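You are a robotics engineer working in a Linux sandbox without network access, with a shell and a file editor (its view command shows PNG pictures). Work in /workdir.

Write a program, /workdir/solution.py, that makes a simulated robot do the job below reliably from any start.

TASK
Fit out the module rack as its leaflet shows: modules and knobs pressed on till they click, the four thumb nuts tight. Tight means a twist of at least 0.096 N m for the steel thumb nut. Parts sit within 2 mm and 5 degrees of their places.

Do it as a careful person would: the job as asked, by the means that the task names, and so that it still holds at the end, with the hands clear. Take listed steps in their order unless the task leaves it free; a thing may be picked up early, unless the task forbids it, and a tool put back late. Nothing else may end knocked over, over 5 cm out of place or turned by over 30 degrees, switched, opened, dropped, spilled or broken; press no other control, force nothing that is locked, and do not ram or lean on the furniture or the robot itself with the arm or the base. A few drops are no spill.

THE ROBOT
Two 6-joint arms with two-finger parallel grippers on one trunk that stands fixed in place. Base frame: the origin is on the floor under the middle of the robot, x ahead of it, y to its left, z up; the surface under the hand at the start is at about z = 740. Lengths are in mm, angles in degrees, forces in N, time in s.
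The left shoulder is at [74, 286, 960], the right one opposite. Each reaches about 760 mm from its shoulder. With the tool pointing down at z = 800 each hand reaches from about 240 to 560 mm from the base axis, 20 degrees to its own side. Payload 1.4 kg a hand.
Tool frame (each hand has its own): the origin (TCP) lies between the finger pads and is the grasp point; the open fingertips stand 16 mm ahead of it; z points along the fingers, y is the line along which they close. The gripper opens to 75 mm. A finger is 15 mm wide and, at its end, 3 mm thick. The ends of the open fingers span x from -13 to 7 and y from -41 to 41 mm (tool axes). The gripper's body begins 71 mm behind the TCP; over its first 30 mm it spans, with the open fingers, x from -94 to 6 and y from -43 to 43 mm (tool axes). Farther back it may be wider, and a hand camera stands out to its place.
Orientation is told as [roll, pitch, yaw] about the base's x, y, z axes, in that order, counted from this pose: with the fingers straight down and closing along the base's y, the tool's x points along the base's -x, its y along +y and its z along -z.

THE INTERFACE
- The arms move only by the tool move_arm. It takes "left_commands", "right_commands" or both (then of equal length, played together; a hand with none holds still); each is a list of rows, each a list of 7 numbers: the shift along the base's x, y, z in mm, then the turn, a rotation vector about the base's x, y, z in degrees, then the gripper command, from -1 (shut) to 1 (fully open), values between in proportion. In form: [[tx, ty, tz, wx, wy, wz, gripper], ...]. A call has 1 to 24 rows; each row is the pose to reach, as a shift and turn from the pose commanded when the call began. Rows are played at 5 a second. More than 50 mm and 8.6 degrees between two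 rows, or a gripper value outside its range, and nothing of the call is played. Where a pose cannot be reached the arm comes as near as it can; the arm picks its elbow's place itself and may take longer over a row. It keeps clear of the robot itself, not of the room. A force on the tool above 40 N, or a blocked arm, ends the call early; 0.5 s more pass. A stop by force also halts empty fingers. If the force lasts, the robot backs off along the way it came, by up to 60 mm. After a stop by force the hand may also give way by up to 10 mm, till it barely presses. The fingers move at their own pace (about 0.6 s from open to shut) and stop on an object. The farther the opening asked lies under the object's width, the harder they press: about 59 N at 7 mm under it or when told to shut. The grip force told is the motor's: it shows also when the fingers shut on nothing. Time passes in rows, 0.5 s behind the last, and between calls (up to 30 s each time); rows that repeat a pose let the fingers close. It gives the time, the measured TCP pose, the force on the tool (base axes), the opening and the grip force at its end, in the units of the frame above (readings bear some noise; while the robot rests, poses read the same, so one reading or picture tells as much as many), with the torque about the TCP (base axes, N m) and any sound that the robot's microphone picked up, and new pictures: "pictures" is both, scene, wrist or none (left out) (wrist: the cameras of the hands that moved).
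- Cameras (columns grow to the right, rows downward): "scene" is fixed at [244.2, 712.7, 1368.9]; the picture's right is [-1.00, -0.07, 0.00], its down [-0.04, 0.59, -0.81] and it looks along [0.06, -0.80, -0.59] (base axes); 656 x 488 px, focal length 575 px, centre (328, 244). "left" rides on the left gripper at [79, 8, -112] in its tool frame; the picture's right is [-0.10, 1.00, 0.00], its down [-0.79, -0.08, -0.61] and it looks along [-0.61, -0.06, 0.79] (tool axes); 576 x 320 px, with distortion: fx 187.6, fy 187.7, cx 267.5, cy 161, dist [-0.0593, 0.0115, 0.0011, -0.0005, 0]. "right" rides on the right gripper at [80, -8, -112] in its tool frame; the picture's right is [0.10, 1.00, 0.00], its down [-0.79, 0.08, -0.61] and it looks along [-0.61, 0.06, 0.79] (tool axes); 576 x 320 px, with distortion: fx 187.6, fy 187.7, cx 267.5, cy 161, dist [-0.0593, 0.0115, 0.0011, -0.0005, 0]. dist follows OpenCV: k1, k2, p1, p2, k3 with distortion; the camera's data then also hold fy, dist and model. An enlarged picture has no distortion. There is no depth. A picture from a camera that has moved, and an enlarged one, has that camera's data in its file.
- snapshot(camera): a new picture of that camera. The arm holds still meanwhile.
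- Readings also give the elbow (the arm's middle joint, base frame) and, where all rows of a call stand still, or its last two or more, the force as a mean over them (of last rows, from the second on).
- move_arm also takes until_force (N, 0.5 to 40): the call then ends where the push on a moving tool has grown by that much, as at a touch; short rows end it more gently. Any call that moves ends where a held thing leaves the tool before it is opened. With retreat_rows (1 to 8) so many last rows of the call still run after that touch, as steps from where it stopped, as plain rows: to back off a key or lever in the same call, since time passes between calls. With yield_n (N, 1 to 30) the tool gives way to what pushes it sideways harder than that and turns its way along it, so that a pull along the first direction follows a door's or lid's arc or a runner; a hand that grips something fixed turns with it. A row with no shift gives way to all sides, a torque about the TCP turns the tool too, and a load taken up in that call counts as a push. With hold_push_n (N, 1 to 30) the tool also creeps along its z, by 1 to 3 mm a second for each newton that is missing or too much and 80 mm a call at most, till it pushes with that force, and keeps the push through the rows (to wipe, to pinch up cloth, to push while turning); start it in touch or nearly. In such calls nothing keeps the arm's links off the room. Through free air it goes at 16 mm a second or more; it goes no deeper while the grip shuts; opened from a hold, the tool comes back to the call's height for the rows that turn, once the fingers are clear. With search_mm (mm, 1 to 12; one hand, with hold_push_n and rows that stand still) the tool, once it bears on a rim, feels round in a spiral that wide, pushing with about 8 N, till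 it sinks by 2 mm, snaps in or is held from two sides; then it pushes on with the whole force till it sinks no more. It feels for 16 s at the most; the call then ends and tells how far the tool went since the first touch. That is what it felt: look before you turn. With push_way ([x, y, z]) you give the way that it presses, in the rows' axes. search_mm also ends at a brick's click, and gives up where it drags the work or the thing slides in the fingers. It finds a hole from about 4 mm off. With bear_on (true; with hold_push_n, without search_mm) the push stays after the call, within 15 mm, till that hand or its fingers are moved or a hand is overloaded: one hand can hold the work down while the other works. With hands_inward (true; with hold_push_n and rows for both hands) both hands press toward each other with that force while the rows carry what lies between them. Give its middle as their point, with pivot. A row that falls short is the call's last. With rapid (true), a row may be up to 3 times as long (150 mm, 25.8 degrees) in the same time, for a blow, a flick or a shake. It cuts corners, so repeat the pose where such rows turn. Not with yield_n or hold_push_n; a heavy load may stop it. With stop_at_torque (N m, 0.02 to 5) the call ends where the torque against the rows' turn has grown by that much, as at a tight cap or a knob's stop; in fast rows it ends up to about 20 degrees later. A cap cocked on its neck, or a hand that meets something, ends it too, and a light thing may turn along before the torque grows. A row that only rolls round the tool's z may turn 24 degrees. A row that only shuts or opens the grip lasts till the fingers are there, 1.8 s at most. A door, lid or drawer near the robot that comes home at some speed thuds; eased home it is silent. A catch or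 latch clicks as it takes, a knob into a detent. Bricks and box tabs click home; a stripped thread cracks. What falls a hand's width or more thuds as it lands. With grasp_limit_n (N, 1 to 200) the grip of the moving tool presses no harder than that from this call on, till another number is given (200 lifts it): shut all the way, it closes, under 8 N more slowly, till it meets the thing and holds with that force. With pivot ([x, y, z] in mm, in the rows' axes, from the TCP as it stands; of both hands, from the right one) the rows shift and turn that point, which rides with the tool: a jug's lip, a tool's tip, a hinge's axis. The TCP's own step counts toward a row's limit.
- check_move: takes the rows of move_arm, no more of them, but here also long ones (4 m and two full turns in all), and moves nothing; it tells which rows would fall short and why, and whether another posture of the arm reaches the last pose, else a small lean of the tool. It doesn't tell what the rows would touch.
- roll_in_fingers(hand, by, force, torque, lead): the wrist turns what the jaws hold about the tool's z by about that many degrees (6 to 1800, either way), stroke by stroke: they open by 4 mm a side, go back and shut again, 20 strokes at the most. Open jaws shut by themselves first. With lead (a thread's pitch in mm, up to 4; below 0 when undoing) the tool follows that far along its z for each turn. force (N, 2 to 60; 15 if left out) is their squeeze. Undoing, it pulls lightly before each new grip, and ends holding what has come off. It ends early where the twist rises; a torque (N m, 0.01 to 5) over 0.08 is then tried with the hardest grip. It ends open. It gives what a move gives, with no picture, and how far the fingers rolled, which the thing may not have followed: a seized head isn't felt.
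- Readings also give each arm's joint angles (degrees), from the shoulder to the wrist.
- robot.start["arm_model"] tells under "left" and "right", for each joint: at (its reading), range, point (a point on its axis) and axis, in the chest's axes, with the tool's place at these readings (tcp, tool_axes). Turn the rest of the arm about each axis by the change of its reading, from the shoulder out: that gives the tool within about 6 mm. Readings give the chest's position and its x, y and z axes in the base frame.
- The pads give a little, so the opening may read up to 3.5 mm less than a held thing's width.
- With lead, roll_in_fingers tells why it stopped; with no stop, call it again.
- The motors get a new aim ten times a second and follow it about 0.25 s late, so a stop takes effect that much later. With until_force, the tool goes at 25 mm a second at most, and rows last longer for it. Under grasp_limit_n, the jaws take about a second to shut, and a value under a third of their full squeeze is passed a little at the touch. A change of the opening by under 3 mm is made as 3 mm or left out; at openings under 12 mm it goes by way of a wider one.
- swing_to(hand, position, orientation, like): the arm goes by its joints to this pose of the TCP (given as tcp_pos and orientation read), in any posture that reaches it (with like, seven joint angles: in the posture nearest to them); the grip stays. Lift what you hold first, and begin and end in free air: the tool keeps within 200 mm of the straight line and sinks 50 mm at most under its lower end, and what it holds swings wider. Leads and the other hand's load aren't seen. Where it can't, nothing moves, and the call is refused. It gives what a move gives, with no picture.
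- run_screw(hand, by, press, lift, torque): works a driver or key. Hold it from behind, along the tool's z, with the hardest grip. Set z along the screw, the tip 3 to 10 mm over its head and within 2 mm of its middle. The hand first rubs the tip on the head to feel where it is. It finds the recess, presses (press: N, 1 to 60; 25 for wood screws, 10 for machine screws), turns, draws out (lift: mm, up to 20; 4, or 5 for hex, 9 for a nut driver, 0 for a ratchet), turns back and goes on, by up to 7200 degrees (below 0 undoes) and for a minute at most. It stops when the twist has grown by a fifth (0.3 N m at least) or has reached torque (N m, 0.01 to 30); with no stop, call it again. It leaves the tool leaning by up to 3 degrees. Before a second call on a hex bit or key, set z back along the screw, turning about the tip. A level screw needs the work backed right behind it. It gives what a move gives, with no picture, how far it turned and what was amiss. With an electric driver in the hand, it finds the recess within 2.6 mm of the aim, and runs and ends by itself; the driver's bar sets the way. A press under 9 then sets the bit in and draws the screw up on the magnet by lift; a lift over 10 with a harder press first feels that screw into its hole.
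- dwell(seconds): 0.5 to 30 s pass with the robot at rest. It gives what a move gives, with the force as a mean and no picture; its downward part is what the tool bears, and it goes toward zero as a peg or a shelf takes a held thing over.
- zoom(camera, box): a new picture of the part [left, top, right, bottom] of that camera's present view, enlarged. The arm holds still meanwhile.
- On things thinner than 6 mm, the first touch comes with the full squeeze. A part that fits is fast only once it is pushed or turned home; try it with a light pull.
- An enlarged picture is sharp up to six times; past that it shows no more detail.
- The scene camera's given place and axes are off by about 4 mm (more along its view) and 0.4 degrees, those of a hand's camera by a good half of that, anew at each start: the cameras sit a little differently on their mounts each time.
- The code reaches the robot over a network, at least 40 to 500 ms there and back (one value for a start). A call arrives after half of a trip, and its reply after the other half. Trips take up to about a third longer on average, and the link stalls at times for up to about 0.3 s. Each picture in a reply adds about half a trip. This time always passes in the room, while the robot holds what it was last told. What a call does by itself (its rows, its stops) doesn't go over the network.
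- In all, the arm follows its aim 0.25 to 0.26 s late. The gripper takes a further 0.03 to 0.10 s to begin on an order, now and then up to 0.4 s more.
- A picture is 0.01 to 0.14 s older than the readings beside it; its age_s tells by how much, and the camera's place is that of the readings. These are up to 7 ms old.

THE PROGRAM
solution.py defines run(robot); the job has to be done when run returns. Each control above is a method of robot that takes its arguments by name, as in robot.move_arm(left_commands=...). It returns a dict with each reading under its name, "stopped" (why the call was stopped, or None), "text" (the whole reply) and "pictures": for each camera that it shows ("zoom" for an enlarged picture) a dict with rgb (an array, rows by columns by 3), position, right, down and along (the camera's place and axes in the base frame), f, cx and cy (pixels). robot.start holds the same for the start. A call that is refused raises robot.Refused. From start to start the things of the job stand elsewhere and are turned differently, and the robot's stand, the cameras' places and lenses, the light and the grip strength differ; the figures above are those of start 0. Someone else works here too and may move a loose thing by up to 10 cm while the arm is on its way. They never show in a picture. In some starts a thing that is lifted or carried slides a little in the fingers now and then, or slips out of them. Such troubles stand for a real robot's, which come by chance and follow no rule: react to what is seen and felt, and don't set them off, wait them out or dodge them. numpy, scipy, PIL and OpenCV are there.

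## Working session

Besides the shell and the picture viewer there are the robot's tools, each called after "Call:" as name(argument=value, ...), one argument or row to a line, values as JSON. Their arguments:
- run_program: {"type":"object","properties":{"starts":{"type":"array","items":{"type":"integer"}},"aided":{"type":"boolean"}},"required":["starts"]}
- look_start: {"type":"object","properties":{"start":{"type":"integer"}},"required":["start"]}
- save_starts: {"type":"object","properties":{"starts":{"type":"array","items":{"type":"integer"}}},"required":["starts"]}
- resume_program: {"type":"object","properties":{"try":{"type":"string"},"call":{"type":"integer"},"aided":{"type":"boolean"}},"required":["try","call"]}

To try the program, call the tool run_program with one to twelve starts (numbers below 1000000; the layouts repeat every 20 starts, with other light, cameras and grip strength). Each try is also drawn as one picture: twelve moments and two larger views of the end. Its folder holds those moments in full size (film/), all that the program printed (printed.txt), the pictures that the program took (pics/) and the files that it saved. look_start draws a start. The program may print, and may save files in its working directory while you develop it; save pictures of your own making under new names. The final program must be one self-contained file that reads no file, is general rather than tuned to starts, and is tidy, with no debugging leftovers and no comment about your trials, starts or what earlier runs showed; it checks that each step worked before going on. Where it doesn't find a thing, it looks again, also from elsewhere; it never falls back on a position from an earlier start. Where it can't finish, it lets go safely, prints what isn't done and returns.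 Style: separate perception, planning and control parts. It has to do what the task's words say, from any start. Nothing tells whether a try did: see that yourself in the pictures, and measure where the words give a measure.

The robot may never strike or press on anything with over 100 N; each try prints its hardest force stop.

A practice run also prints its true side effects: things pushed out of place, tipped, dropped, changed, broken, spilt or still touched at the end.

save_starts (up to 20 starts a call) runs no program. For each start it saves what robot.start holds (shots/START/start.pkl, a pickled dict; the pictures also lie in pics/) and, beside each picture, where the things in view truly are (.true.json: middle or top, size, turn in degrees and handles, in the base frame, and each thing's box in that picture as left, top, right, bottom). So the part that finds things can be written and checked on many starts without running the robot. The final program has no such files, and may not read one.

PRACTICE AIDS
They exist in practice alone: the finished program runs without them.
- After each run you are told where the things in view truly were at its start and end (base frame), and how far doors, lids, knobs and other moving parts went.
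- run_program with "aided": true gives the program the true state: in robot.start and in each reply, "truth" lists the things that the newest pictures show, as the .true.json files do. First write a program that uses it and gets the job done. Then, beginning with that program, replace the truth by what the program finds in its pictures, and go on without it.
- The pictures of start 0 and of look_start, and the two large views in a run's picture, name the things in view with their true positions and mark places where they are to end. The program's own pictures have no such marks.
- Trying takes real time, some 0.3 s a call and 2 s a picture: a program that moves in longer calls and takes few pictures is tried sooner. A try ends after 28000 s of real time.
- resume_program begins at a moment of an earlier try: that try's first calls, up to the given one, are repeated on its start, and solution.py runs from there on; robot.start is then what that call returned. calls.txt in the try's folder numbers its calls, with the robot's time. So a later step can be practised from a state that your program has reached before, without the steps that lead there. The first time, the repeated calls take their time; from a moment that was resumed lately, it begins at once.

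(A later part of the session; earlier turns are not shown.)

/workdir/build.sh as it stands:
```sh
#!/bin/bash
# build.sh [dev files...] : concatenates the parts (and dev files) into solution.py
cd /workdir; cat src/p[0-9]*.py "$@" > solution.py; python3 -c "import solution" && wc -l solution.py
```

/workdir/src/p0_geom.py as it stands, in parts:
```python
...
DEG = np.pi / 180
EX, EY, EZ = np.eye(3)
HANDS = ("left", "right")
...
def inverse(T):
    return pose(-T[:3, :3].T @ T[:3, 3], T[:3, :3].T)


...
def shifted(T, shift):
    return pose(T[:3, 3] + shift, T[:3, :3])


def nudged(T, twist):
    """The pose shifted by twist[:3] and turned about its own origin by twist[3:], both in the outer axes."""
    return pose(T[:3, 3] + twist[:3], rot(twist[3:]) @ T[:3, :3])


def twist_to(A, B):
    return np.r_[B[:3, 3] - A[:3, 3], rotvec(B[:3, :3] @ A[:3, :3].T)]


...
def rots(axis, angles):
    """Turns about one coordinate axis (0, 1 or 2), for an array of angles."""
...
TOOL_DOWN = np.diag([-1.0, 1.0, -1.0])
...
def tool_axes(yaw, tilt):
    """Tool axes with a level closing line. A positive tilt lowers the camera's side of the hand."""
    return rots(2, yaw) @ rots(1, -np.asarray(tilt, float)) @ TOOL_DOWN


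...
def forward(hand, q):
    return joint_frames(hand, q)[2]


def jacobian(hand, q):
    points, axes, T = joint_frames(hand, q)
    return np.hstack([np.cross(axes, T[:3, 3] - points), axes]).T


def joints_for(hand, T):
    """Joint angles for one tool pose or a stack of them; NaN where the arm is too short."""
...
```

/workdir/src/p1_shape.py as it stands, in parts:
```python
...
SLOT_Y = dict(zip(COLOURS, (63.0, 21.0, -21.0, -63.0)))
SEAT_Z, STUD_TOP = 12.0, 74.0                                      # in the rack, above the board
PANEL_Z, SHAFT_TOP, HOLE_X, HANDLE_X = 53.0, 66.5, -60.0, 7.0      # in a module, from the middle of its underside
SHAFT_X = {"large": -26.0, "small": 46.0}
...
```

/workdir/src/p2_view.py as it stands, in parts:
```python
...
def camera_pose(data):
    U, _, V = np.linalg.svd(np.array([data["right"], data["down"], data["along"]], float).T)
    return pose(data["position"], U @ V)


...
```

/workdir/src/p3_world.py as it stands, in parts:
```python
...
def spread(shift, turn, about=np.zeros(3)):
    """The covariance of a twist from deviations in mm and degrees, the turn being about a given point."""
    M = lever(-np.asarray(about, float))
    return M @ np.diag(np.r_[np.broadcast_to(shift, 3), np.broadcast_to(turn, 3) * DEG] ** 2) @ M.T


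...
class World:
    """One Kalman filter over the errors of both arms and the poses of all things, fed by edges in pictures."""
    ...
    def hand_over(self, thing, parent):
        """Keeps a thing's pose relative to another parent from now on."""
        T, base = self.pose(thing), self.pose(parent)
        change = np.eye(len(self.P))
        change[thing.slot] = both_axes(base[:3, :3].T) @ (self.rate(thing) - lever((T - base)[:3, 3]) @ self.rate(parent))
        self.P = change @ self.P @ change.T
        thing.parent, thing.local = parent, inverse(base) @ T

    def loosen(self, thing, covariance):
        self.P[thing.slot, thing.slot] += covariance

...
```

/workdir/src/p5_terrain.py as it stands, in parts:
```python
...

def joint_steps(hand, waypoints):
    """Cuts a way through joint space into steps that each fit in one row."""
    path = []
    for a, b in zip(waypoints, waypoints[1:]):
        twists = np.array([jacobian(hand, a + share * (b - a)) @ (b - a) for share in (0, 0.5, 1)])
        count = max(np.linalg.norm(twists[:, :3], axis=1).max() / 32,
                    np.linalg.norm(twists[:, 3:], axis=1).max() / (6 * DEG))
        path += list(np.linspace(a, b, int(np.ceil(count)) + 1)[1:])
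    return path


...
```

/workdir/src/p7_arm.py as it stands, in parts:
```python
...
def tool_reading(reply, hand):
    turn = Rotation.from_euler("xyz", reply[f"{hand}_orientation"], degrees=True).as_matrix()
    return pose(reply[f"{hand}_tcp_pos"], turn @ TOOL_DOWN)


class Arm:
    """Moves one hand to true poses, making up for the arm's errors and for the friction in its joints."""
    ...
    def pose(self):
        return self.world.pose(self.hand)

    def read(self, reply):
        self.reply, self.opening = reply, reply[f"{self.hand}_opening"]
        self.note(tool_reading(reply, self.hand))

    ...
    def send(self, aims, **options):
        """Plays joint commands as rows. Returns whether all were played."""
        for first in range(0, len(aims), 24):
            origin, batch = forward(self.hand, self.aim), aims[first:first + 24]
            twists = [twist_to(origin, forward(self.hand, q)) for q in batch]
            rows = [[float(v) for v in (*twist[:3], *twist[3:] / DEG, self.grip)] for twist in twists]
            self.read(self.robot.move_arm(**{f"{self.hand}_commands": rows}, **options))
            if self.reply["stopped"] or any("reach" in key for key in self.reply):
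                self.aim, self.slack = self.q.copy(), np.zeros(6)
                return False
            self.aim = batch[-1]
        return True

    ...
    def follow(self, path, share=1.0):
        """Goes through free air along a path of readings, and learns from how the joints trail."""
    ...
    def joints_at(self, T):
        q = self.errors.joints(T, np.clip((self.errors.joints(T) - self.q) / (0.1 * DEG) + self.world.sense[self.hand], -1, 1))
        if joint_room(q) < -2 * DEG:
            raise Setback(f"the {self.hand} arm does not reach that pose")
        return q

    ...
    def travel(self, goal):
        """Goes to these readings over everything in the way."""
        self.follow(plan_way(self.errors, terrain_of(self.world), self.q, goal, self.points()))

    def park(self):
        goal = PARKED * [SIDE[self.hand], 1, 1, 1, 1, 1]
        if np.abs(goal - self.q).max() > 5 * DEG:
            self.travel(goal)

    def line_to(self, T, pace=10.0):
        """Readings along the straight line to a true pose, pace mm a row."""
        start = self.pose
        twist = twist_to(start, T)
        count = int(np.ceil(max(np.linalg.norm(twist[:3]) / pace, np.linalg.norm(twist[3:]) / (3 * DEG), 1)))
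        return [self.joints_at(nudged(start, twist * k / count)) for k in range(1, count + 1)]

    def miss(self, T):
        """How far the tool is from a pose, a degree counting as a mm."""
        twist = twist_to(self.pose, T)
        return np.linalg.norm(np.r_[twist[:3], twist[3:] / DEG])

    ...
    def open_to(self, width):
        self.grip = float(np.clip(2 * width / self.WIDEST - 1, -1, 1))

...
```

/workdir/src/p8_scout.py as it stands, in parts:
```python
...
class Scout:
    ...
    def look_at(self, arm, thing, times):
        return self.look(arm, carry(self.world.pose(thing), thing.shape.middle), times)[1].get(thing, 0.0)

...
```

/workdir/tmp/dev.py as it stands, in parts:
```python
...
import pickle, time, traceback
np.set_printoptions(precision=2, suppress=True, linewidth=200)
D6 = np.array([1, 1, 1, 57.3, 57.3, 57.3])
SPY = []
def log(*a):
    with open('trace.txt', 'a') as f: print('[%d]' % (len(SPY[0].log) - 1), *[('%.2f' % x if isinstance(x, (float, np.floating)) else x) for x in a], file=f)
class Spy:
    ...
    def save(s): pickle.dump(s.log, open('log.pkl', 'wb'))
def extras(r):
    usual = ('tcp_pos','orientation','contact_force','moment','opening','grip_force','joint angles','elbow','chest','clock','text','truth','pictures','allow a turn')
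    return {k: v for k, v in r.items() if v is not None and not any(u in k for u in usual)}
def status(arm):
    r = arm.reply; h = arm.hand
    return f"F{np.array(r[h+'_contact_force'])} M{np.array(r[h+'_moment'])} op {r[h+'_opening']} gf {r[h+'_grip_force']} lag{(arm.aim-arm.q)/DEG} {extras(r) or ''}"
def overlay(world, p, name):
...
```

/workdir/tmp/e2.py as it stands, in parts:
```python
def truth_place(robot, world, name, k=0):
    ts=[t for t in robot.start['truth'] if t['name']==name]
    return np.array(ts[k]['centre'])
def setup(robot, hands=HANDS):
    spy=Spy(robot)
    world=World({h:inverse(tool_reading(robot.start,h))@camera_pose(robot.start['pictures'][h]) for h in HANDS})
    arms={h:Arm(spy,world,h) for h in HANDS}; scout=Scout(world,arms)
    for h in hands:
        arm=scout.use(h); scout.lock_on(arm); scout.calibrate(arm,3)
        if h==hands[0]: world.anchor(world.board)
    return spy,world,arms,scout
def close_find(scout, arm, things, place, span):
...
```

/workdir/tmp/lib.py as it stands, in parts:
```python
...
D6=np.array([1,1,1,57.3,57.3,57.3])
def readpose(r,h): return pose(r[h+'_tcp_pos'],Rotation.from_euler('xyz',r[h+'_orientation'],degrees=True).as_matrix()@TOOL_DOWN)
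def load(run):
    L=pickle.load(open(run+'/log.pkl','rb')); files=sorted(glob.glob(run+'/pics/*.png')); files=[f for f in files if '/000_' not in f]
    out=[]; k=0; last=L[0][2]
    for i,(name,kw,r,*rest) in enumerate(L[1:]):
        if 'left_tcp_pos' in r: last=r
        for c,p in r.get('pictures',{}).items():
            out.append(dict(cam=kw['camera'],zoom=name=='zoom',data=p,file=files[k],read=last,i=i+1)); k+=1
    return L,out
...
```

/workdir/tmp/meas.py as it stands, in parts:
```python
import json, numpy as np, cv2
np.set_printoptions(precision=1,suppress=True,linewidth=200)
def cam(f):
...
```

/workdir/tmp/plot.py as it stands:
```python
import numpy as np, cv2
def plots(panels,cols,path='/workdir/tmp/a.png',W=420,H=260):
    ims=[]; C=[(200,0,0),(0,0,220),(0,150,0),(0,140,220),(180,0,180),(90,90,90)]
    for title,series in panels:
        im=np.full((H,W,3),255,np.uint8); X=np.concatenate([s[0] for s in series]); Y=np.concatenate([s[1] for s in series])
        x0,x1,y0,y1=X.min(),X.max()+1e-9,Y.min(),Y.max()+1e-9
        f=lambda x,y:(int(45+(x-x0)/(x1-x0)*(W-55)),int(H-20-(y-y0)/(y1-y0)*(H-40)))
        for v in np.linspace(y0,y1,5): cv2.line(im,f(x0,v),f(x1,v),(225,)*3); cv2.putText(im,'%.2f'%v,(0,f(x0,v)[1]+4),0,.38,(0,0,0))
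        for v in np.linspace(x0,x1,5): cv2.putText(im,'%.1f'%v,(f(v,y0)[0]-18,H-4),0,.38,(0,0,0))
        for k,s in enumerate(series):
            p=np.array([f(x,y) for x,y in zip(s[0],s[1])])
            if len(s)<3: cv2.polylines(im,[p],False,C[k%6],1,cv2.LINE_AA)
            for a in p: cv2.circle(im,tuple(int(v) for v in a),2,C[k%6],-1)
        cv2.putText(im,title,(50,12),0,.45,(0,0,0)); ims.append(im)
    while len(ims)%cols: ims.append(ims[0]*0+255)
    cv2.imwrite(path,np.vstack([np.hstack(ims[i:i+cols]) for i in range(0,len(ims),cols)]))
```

View /workdir/tmp/a.png

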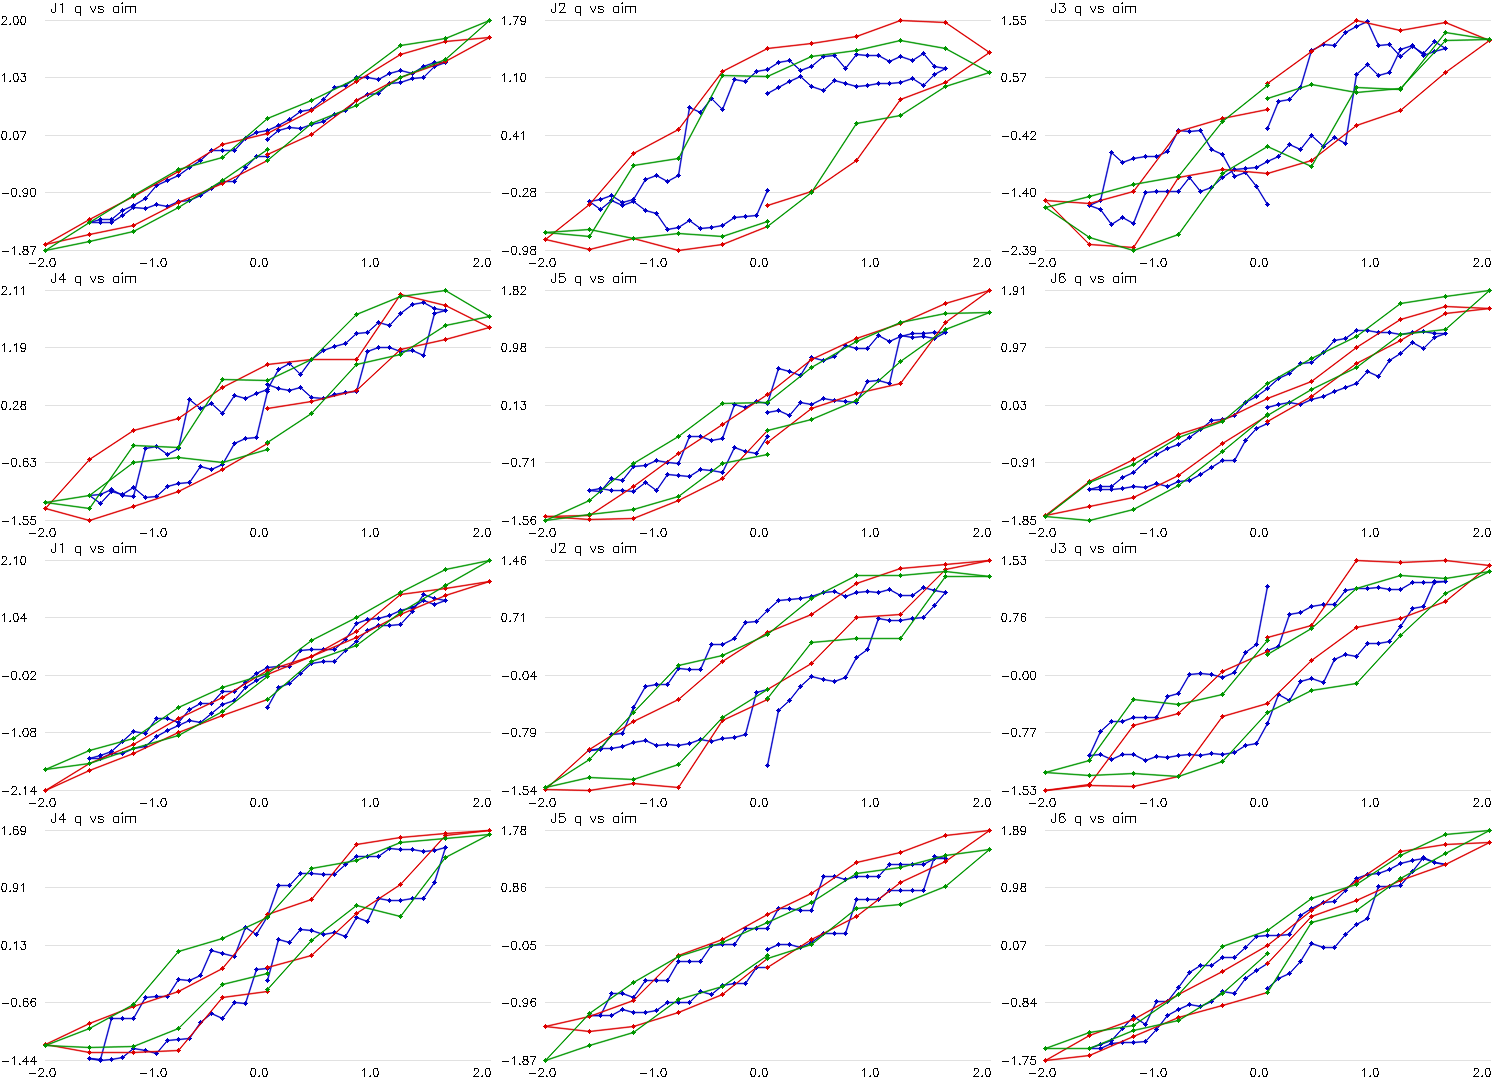

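```bash
cd /workdir && python3 - <<'E'
exec(open('/workdir/tmp/lib.py').read()); exec(open('/workdir/tmp/plot.py').read())
rec=pickle.load(open('runs/011_start1/rec.pkl','rb')); L=pickle.load(open('runs/011_start1/log.pkl','rb'))
calls=[l for l in L[1:] if len(l[1].get('left_commands',[0]*9))<=3]; print(len(calls),len(rec))
told=np.array([c[2]['left_joint angles'] for c in calls])-[0,0,0,90,0,90,0]; told=told[:,[0,1,3,4,5,6]]*[-1,1,1,1,1,-1]
n=len(rec)//2; P=[]
Qk=np.array([r[1] for r in rec]); print('diff',(told-Qk).mean(0),(told-Qk).std(0))
for sl in (slice(0,n),slice(n,None)):
    part=rec[sl]; A=np.array([r[0] for r in part]); Q=told[sl]; kind=np.array([r[4]*10+r[5]*100 for r in part]).round()
    for j in (1,2,3): P.append((f'J{j+1} q vs aim',[(A[kind==k,j]-A[0,j],Q[kind==k,j]-A[0,j]) for k in (101,104,304)]))
    tau=np.array([jacobian('left',r[1]*DEG).T@np.r_[np.array(r[2])/1000,r[3]] for r in part])
    for j in (1,2,3): P.append((f'J{j+1} tau vs lag',[((A-Q)[:,j],tau[:,j],0)]))
plots(P,3,W=500,H=250)
print(json.load(open('runs/010_start1/pics/'+sorted(f for f in os.listdir('runs/010_start1/pics') if f.endswith('zoom.json'))[0])))
E
```

```text
214 214
diff [-0.  0.  0.  0.  0. -0.] [0.04 0.06 0.09 0.07 0.04 0.04]
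{'position': [273.3, 123.8, 1104.6], 'right': [0.3459, 0.938, 0.0227], 'down': [0.5907, -0.2365, 0.7714], 'along': [0.7289, -0.2534, -0.636], 'f': 348.2, 'cx': 348.1, 'cy': 318.0, 'age_s': 0.114}
```

View /workdir/tmp/a.png

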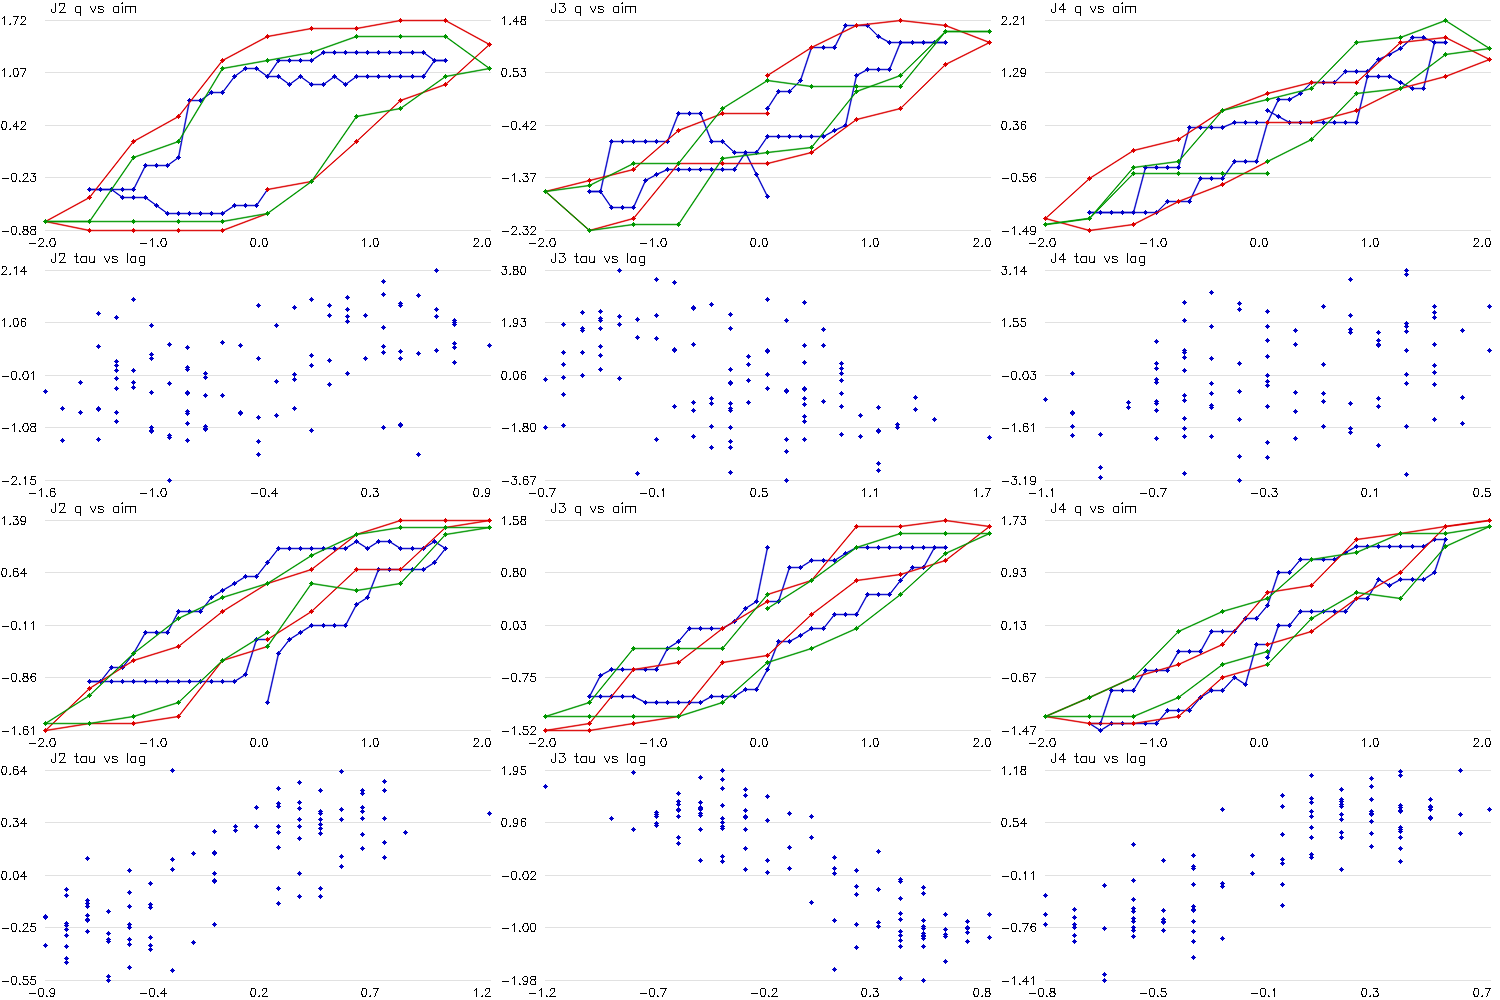

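```bash
cd /workdir && cat > tmp/e3.py <<'E'
def run(robot):
    spy=Spy(robot); rec=[]; rng=np.random.default_rng(1)
    try:
        world=World({h:inverse(tool_reading(robot.start,h))@camera_pose(robot.start['pictures'][h]) for h in HANDS})
        arms={h:Arm(spy,world,h) for h in HANDS}; arms['right'].park(); arm=arms['left']
        for ip,T in enumerate((pose((460,40,900),tool_axes(-20*DEG,12*DEG)),pose((330,150,880),tool_axes(20*DEG,0)))):
            q0=joints_for('left',T); arm.travel(q0); arm.aim; base=arm.q+np.array([0,-.3,.2,-.25,0,0])*DEG; arm.send([base]*3)
            for name,mask in (('45',[0,0,0,1,1,0]),('13',[1,0,1,0,0,0]),('all',[1,1,1,-1,1,1])):
                mask=np.array(mask)
                for kind in ('fast','slow','dither'):
                    for i in range(7):
                        c=base+mask*rng.uniform(-.25,.25,6)*DEG
                        if kind=='fast': rows=[c-2*DEG*mask]*2+[c]*2
                        if kind=='slow': rows=[c-2*DEG*mask]*2+[c-v*DEG*mask for v in (1.5,1,.5,0,0)]
                        if kind=='dither': rows=[c+(-1)**k*a*mask*np.array([.6,1.3,1.2,1.2,1,.8])*DEG for k,a in enumerate(np.linspace(2,.5,14))]+[c]
                        arm.send(rows); rec.append((ip,name,kind,c,arm.q,tool_reading(arm.reply,'left')))
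            for i in range(4): arm.send([arm.aim]*10); rec.append((ip,'hold','hold',arm.aim,arm.q,tool_reading(arm.reply,'left')))
        pickle.dump(rec,open('rec.pkl','wb'))
    except Exception: log(traceback.format_exc())
    finally: spy.save()
E
./build.sh tmp/dev.py tmp/e3.py
```

```text
1491 solution.py
```

Call:
run_program(
  starts=[1],
  aided=true,
)

```text
start 1: the program ran to its end; ended at 140 s after 60 calls; force stops 0; side effects: none; picture: runs/012_start1/film.png
truly, at the start (base frame, mm): red module middle [471.0, -225.0, 786.0], turned -90.0 degrees; large red knob middle [356.0, -131.0, 758.0], turned 89.0 degrees; small red knob middle [311.0, -109.0, 758.0], turned 4.0 degrees; steel thumb nut middle [261.0, -27.0, 756.0], turned 92.0 degrees; blue module middle [471.0, 190.0, 786.0], turned -90.0 degrees; large blue knob middle [283.0, 202.0, 758.0], turned -172.0 degrees; small blue knob middle [342.0, -205.0, 758.0], turned 13.0 degrees; steel thumb nut middle [420.0, 143.0, 756.0], turned -105.0 degrees; yellow module middle [471.0, -150.0, 786.0], turned -90.0 degrees; large yellow knob middle [308.0, -17.0, 758.0], turned 152.0 degrees; small yellow knob middle [419.0, -102.0, 758.0], turned -37.0 degrees; steel thumb nut middle [358.0, -25.0, 756.0], turned -121.0 degrees; green module middle [471.0, 265.0, 786.0], turned -90.0 degrees; large green knob middle [224.0, -140.0, 753.0], turned -50.0 degrees; small green knob middle [388.0, 335.0, 758.0], turned 6.0 degrees; steel thumb nut middle [324.0, -168.0, 756.0], turned -155.0 degrees
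truly, at the end (base frame, mm): red module middle [471.0, -225.0, 786.0], turned -90.0 degrees; large red knob middle [356.0, -131.0, 758.0], turned 89.0 degrees; small red knob middle [311.0, -109.0, 758.0], turned 4.0 degrees; steel thumb nut middle [261.0, -27.0, 756.0], turned 92.0 degrees; blue module middle [471.0, 190.0, 786.0], turned -90.0 degrees; large blue knob middle [283.0, 202.0, 758.0], turned -172.0 degrees; small blue knob middle [342.0, -205.0, 758.0], turned 13.0 degrees; steel thumb nut middle [420.0, 143.0, 756.0], turned -105.0 degrees; yellow module middle [471.0, -150.0, 786.0], turned -90.0 degrees; large yellow knob middle [308.0, -17.0, 758.0], turned 152.0 degrees; small yellow knob middle [419.0, -102.0, 758.0], turned -37.0 degrees; steel thumb nut middle [358.0, -25.0, 756.0], turned -121.0 degrees; green module middle [471.0, 265.0, 786.0], turned -90.0 degrees; large green knob middle [224.0, -140.0, 753.0], turned -50.0 degrees; small green knob middle [388.0, 335.0, 758.0], turned 6.0 degrees; steel thumb nut middle [324.0, -168.0, 756.0], turned -155.0 degrees
```

```bash
cd /workdir && cat runs/012_start1/trace.txt | tail -3; python3 - <<'E'
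exec(open('/workdir/tmp/lib.py').read())
L=pickle.load(open('runs/012_start1/log.pkl','rb')); print(L[-1][2]['text'][-300:])
# rebuild from log
import itertools
q=joints_for('left',readpose(L[0][2],'left')); T=readpose(L[0][2],'left'); out=[]
for n,kw,r,_ in L[1:]:
    if 'left_commands' in kw:
        row=np.array(kw['left_commands'][-1]); T=nudged(T,np.r_[row[:3],row[3:6]*DEG]); out.append((len(kw['left_commands']),joints_for('left',T),joints_for('left',readpose(r,'left')),readpose(r,'left'),T))
out=[o for o in out if o[0] in (4,7,15)]
for g in range(0,len(out)-6,7):
    G=out[g+1:g+7]; lag=np.array([o[1]-o[2] for o in G])/DEG; mask=[[0,0,0,1,1,0],[1,0,1,0,0,0],[1]*6][g//21]
    e=np.array([o[3][:3,3]-jacobian('left',o[2])[:3]@(o[1]*mask) *0- forward('left',np.where(mask,o[1],G[0][2]))[:3,3] for o in G])
    print(G[0][0],mask,'lag',lag.mean(0),'sd',lag.std(0)*mask,'q sd',np.array([o[2] for o in G]).std(0)/DEG*(1-np.array(mask)),'pos sd',e.std(0))
E
```

```text
Refused: row 2 steps farther than a row can; nothing moved

pening: 75.1
right_grip_force: 0.1
right_joint angles: [-20.5, -25.9, 0.0, 106.0, 84.0, 90.4, -0.6]
right_elbow: [-29.1, -267.0, 1198.1]
left joints allow a turn about the tool's z of: [130.0, -100.0]
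chest position: [-0.0, -0.0, 960.1]
chest axes: [[1.0, 0.0, 0.0], [0.0, 1.0, 0.0], [0.0, 0.0, 1.0]]
4 [0, 0, 0, 1, 1, 0] lag [ 0.07 -0.52  0.06  0.19  0.28  0.03] sd [0.   0.   0.   0.37 0.11 0.  ] q sd [0.03 0.07 0.19 0.   0.   0.04] pos sd [0.95 0.66 0.79]
7 [0, 0, 0, 1, 1, 0] lag [ 0.07 -0.29  0.04  0.24  0.4   0.07] sd [0.   0.   0.   0.25 0.16 0.  ] q sd [0.06 0.11 0.45 0.   0.   0.04] pos sd [0.98 0.58 1.56]
15 [0, 0, 0, 1, 1, 0] lag [ 0.05 -0.4   0.09 -0.05  0.09  0.05] sd [0.   0.   0.   0.22 0.06 0.  ] q sd [0.04 0.14 0.54 0.   0.   0.07] pos sd [1.17 0.72 2.07]
4 [1, 0, 1, 0, 0, 0] lag [ 0.37 -0.23  1.21 -0.5   0.05 -0.  ] sd [0.1  0.   0.87 0.   0.   0.  ] q sd [0.   0.1  0.   0.35 0.03 0.04] pos sd [1.74 1.22 3.9 ]
7 [1, 0, 1, 0, 0, 0] lag [ 0.3  -0.2   0.45 -0.06  0.02 -0.02] sd [0.06 0.   0.39 0.   0.   0.  ] q sd [0.   0.06 0.   0.17 0.06 0.04] pos sd [1.07 0.6  1.67]
15 [1, 0, 1, 0, 0, 0] lag [ 0.07 -0.22  0.   -0.13  0.03  0.06] sd [0.08 0.   0.59 0.   0.   0.  ] q sd [0.   0.12 0.   0.25 0.05 0.04] pos sd [1.49 0.52 2.79]
4 [1, 1, 1, 1, 1, 1] lag [ 0.25  0.61  0.6  -0.47  0.39  0.18] sd [0.22 0.24 1.09 0.64 0.17 0.17] q sd [0. 0. 0. 0. 0. 0.] pos sd [1.69 1.67 4.68]
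7 [1, 1, 1, 1, 1, 1] lag [ 0.1   0.52  0.71 -0.7   0.43  0.14] sd [0.1  0.28 0.49 0.3  0.09 0.24] q sd [0. 0. 0. 0. 0. 0.] pos sd [0.52 0.91 2.06]
```

```bash
cd /workdir && python3 - <<'E'
exec(open('/workdir/tmp/lib.py').read()); exec(open('/workdir/tmp/plot.py').read())
L=pickle.load(open('runs/012_start1/log.pkl','rb'))
T=readpose(L[0][2],'left'); out=[]; t=0
for n,kw,r,_ in L[1:]:
    if 'left_commands' in kw:
        row=np.array(kw['left_commands'][-1]); T=nudged(T,np.r_[row[:3],row[3:6]*DEG]); out.append((r['clock']-t,joints_for('left',T),joints_for('left',readpose(r,'left')),twist_to(T,readpose(r,'left'))*D6,len(kw['left_commands'])))
    t=r['clock']
out=out[1:]; A=np.array([o[1] for o in out])/DEG; Q=np.array([o[2] for o in out])/DEG; k=np.arange(len(A)); E=np.array([o[3] for o in out])
print(A[0],[(o[4],round(o[0],1)) for o in out[::4]])
plots([(f'J{j+1}',[(k,A[:,j]-A[0,j]),(k,Q[:,j]-A[0,j])]) for j in range(5)]+[('xyz',[(k,E[:,j]) for j in range(3)])],2,W=750,H=260)
E
```

```text
[-32.61  49.32 -38.43  66.89   2.84 -12.34] [(3, 1.3), (4, 1.6), (7, 2.4), (7, 2.2), (15, 3.8), (15, 3.8), (4, 1.6), (4, 1.7), (7, 2.2), (15, 3.7), (15, 3.9), (4, 1.6), (4, 1.6), (7, 2.2), (7, 2.2)]
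```

View /workdir/tmp/a.png

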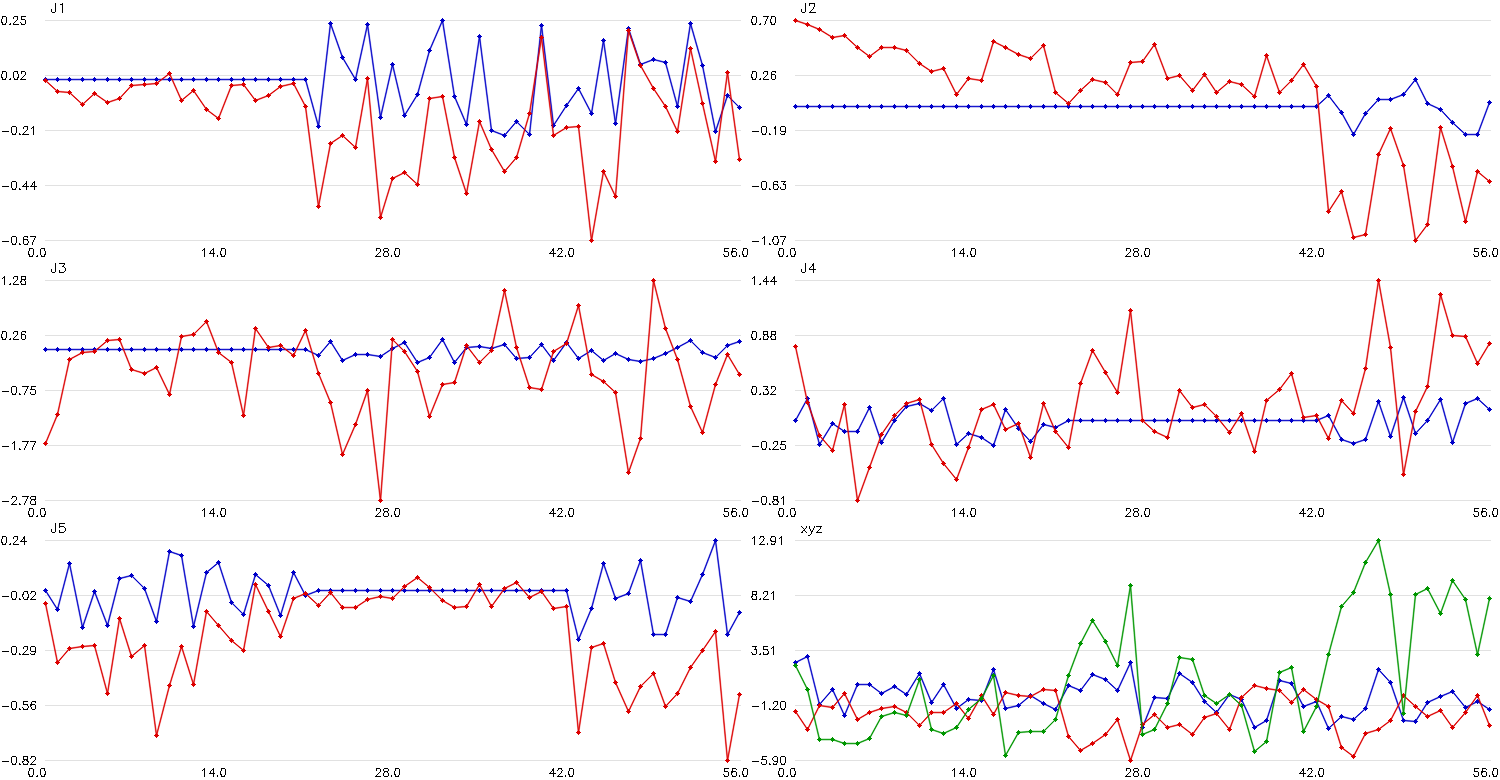

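```bash
cd /workdir && python3 - <<'E'
s=open('tmp/e2.py').read()
s=s[:s.index('def go(')]
open('tmp/ex.py','w').write(s+'''
def go(arm,T,pace=10,tries=0,within=.6):
    arm.follow(arm.line_to(T,pace)); e=[arm.miss(T)]
    for _ in range(tries):
        if e[-1]<within: break
        arm.follow(arm.line_to(T),share=.5); e.append(arm.miss(T))
    log('go',np.array(e),twist_to(T,arm.pose)*D6)
def hold(arm,n=3,**o):
    arm.send([arm.aim]*n,**o); log('hold',status(arm))
def resync(arm,T):
    q=arm.joints_at(T); R=forward(arm.hand,q)
    r=arm.robot.swing_to(hand=arm.hand,position=[float(v) for v in R[:3,3]],orientation=[float(v) for v in Rotation.from_matrix(R[:3,:3]@TOOL_DOWN.T).as_euler('xyz',degrees=True)],like=arm.reply[arm.hand+'_joint angles'])
    arm.read(r); arm.aim=q; arm.slack=np.zeros(6); log('swing',twist_to(T,arm.pose)*D6,status(arm))
def raw(arm,rows,**o):
    t=arm.reply['clock']; arm.read(arm.robot.move_arm(**{arm.hand+'_commands':[[float(v) for v in r]+[arm.grip] for r in rows]},**o)); log('raw %.1fs'%(arm.reply['clock']-t),o,status(arm))
def pick(scout,arm,thing,G,width,spare):
    world=scout.world; goal=lambda: world.pose(thing)@G; z=2 if thing.kind=='module' else 4
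    arm.open_to(width+spare); arm.travel(arm.joints_at(shifted(goal(),60*EZ)))
    scout.look_at(arm,thing,2)
    go(arm,shifted(goal(),22*EZ)); scout.look_at(arm,thing,z)
    go(arm,goal(),pace=6,tries=4,within=2); scout.look_at(arm,thing,z)
    arm.open_to(0); hold(arm,5)
    world.hand_over(thing,arm.hand); world.loosen(thing,spread(1,2,thing.local[:3,:3]@thing.shape.middle))
    go(arm,shifted(arm.pose,40*EZ)); scout.look_at(arm,thing,z); log('inhand',twist_to(inverse(G),thing.local)*D6)
def bring(scout,arm,thing,target,height,z):
    world=scout.world; goal=lambda h: shifted(target(),h*EZ)@inverse(thing.local)
    arm.travel(arm.joints_at(goal(height+25)))
    world.loosen(thing,spread(.5,1)); scout.look_at(arm,thing,2)
    go(arm,goal(height+10),pace=6); scout.look_at(arm,thing,z)
    go(arm,goal(height)); scout.look_at(arm,thing,z)
    return goal
STILL=[[0]*6]
''')
open('tmp/e2.py','w').write('''
def run(robot):
    try:
        spy,world,arms,scout=setup(robot,('left',)); arm=arms['left']; rng=np.random.default_rng(0)
        m=world.modules['blue']; close_find(scout,arm,[m],truth_place(robot,world,'blue module')*[1,1,0]+750*EZ,35)
        pick(scout,arm,m,pose((HANDLE_X,0,66+6),tool_axes(0,12*DEG)),26,14)
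        seat=lambda: world.pose(world.rack)@pose((0,SLOT_Y['blue'],SEAT_Z))
        goal=bring(scout,arm,m,seat,58,2); rel=lambda: twist_to(seat(),world.pose(m))*D6
        for h in (46,30,14,6): go(arm,goal(h),pace=5)
        for f in (10,16,22,28):
            raw(arm,STILL*15,hold_push_n=f,push_way=[0,0,-1]); log('REL',rel())
            if 'heard' in arm.reply: break
        log(arm.reply['text'][-330:])
        arm.open_to(40); raw(arm,STILL*3); log('REL',rel()); world.hand_over(m,world.rack); world.loosen(m,spread(1,1))
        raw(arm,[[0,0,z,0,0,0] for z in (10,20,30,40,50,60)]); log('REL',twist_to(seat(),arm.pose)[:3]); resync(arm,shifted(arm.pose,10*EZ)); scout.look_at(arm,m,2); log('REL',rel())
        k=close_find(scout,arm,[t for t in world.knobs if t.colour=='blue'],truth_place(robot,world,'large blue knob'),20)
        G=inverse(world.pose(k))@pose(world.pose(k)[:3,3]+19*EZ,tool_axes(-30*DEG,10*DEG))
        pick(scout,arm,k,G,21,14)
        R0=world.pose(k)[:3,:3]; spin=rots(2,np.arctan2(R0[1,0],R0[0,0]))
        seatk=lambda: world.pose(m)@pose((SHAFT_X['large'],0,SHAFT_TOP),spin)
        goal=bring(scout,arm,k,seatk,8,4); relk=lambda: twist_to(seatk(),world.pose(k))*D6
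        for i,off in enumerate([(0,0),(1,0),(0,1.5),(-2,0),(0,-2.5),(3,0),(0,3.5),(-3,-2)]):
            go(arm,shifted(goal(4),(*off,0)),tries=3,within=1.5); log('TRY',off,relk())
            raw(arm,STILL*12,hold_push_n=3,push_way=[0,0,-1]); log('REL',relk())
            if relk()[2]>-3: raw(arm,STILL*3,hold_push_n=5,push_way=[0,0,-1],search_mm=5); log('REL',relk())
            raw(arm,[[0,0,z,0,0,0] for z in (8,16,24,32,40)]); log('UP',relk()); resync(arm,goal(20)); world.loosen(k,spread(.5,1))
            if scout.look_at(arm,k,4)<.4: break
        go(arm,goal(4),tries=3,within=1.5); raw(arm,STILL*3,hold_push_n=25,push_way=[0,0,-1],search_mm=5); log('REL',relk())
        arm.open_to(36); raw(arm,STILL*3); world.hand_over(k,m); world.loosen(k,spread(1,1))
        raw(arm,[[0,0,z,0,0,0] for z in (10,20,30,40,50,60)]); resync(arm,shifted(arm.pose,10*EZ)); scout.look_at(arm,k,4); log('REL',relk())
    except Exception: log(traceback.format_exc())
    finally: SPY[0].save()
''')
s=open('tmp/dev.py').read().replace("'allow a turn')","'allow a turn','mean force')").replace(''' gf {r[h+'_grip_force']} lag{(arm.aim-arm.q)/DEG}''','').replace("precision=2","precision=1")
open('tmp/dev.py','w').write(s)
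E
./build.sh tmp/dev.py tmp/ex.py tmp/e2.py
```

```text
1555 solution.py
```

Call:
run_program(
  starts=[1],
  aided=true,
)

```text
start 1: the program ran to its end; ended at 15 s after 8 calls; force stops 0; side effects: none; picture: runs/013_start1/film.png
truly, at the start (base frame, mm): red module middle [471.0, -225.0, 786.0], turned -90.0 degrees; large red knob middle [356.0, -131.0, 758.0], turned 89.0 degrees; small red knob middle [311.0, -109.0, 758.0], turned 4.0 degrees; steel thumb nut middle [261.0, -27.0, 756.0], turned 92.0 degrees; blue module middle [471.0, 190.0, 786.0], turned -90.0 degrees; large blue knob middle [283.0, 202.0, 758.0], turned -172.0 degrees; small blue knob middle [342.0, -205.0, 758.0], turned 13.0 degrees; steel thumb nut middle [420.0, 143.0, 756.0], turned -105.0 degrees; yellow module middle [471.0, -150.0, 786.0], turned -90.0 degrees; large yellow knob middle [308.0, -17.0, 758.0], turned 152.0 degrees; small yellow knob middle [419.0, -102.0, 758.0], turned -37.0 degrees; steel thumb nut middle [358.0, -25.0, 756.0], turned -121.0 degrees; green module middle [471.0, 265.0, 786.0], turned -90.0 degrees; large green knob middle [224.0, -140.0, 753.0], turned -50.0 degrees; small green knob middle [388.0, 335.0, 758.0], turned 6.0 degrees; steel thumb nut middle [324.0, -168.0, 756.0], turned -155.0 degrees
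truly, at the end (base frame, mm): red module middle [471.0, -225.0, 786.0], turned -90.0 degrees; large red knob middle [356.0, -131.0, 758.0], turned 89.0 degrees; small red knob middle [311.0, -109.0, 758.0], turned 4.0 degrees; steel thumb nut middle [261.0, -27.0, 756.0], turned 92.0 degrees; blue module middle [471.0, 190.0, 786.0], turned -90.0 degrees; large blue knob middle [283.0, 202.0, 758.0], turned -172.0 degrees; small blue knob middle [342.0, -205.0, 758.0], turned 13.0 degrees; steel thumb nut middle [420.0, 143.0, 756.0], turned -105.0 degrees; yellow module middle [471.0, -150.0, 786.0], turned -90.0 degrees; large yellow knob middle [308.0, -17.0, 758.0], turned 152.0 degrees; small yellow knob middle [419.0, -102.0, 758.0], turned -37.0 degrees; steel thumb nut middle [358.0, -25.0, 756.0], turned -121.0 degrees; green module middle [471.0, 265.0, 786.0], turned -90.0 degrees; large green knob middle [224.0, -140.0, 753.0], turned -50.0 degrees; small green knob middle [388.0, 335.0, 758.0], turned 6.0 degrees; steel thumb nut middle [324.0, -168.0, 756.0], turned -155.0 degrees
```

```bash
cd /workdir && tail -4 runs/013_start1/trace.txt; cat > tmp/last.py <<'E'
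exec(open('/workdir/tmp/lib.py').read())
L=pickle.load(open(sys.argv[1]+'/log.pkl','rb'))
for i in sys.argv[2:]:
    n,kw,r,_=L[int(i)]; print(n,{k:(v if 'commands' not in k else (len(v),np.round(v[-1],1))) for k,v in kw.items()})
    print('\n'.join(l for l in r['text'].split('\n') if not any(w in l for w in('chest','elbow','grip_force','allow a turn'))))
E
python3 tmp/last.py runs/013_start1 -1
```

```text
Refused: row 1 steps farther than a row can; nothing moved

zoom {'camera': 'left', 'box': [0, 20, 288, 180]}
1.85 times; it has an f, cx and cy of its own
```

```bash
cd /workdir && python3 - <<'E'
p='src/p7_arm.py'; s=open(p).read()
s=s.replace('''        for first in range(0, len(aims), 24):
''','''        aims = [q for a, b in zip([self.aim, *aims], aims) for q in joint_steps(self.hand, [a, b], 1.35) or [b]]
        for first in range(0, len(aims), 24):
''')
open(p,'w').write(s)
p='src/p5_terrain.py'; s=open(p).read()
s=s.replace("def joint_steps(hand, waypoints):","def joint_steps(hand, waypoints, pace=1.0):").replace("int(np.ceil(count)) + 1)[1:])\n    return path","int(np.ceil(count / pace)) + 1)[1:])\n    return path")
open(p,'w').write(s)
E
./build.sh tmp/dev.py tmp/ex.py tmp/e2.py
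```

```text
1556 solution.py
```

Call:
run_program(
  starts=[1],
  aided=true,
)

```text
start 1: the program ran to its end; ended at 337 s after 127 calls; force stops 0; side effects: none; picture: runs/014_start1/film.png
truly, at the start (base frame, mm): red module middle [471.0, -225.0, 786.0], turned -90.0 degrees; large red knob middle [356.0, -131.0, 758.0], turned 89.0 degrees; small red knob middle [311.0, -109.0, 758.0], turned 4.0 degrees; steel thumb nut middle [261.0, -27.0, 756.0], turned 92.0 degrees; blue module middle [471.0, 190.0, 786.0], turned -90.0 degrees; large blue knob middle [283.0, 202.0, 758.0], turned -172.0 degrees; small blue knob middle [342.0, -205.0, 758.0], turned 13.0 degrees; steel thumb nut middle [420.0, 143.0, 756.0], turned -105.0 degrees; yellow module middle [471.0, -150.0, 786.0], turned -90.0 degrees; large yellow knob middle [308.0, -17.0, 758.0], turned 152.0 degrees; small yellow knob middle [419.0, -102.0, 758.0], turned -37.0 degrees; steel thumb nut middle [358.0, -25.0, 756.0], turned -121.0 degrees; green module middle [471.0, 265.0, 786.0], turned -90.0 degrees; large green knob middle [224.0, -140.0, 753.0], turned -50.0 degrees; small green knob middle [388.0, 335.0, 758.0], turned 6.0 degrees; steel thumb nut middle [324.0, -168.0, 756.0], turned -155.0 degrees
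truly, at the end (base frame, mm): red module middle [471.0, -225.0, 786.0], turned -90.0 degrees; large red knob middle [356.0, -131.0, 758.0], turned 89.0 degrees; small red knob middle [311.0, -109.0, 758.0], turned 4.0 degrees; steel thumb nut middle [261.0, -27.0, 756.0], turned 92.0 degrees; blue module middle [461.0, 41.0, 799.0], turned -90.0 degrees; large blue knob middle [447.0, 31.0, 827.0], turned -128.0 degrees; small blue knob middle [342.0, -205.0, 758.0], turned 13.0 degrees; steel thumb nut middle [420.0, 143.0, 756.0], turned -105.0 degrees; yellow module middle [471.0, -150.0, 786.0], turned -90.0 degrees; large yellow knob middle [308.0, -17.0, 758.0], turned 152.0 degrees; small yellow knob middle [419.0, -102.0, 758.0], turned -37.0 degrees; steel thumb nut middle [358.0, -25.0, 756.0], turned -121.0 degrees; green module middle [471.0, 265.0, 786.0], turned -92.0 degrees; large green knob middle [224.0, -140.0, 753.0], turned -50.0 degrees; small green knob middle [388.0, 335.0, 758.0], turned 6.0 degrees; steel thumb nut middle [324.0, -168.0, 756.0], turned -155.0 degrees
```

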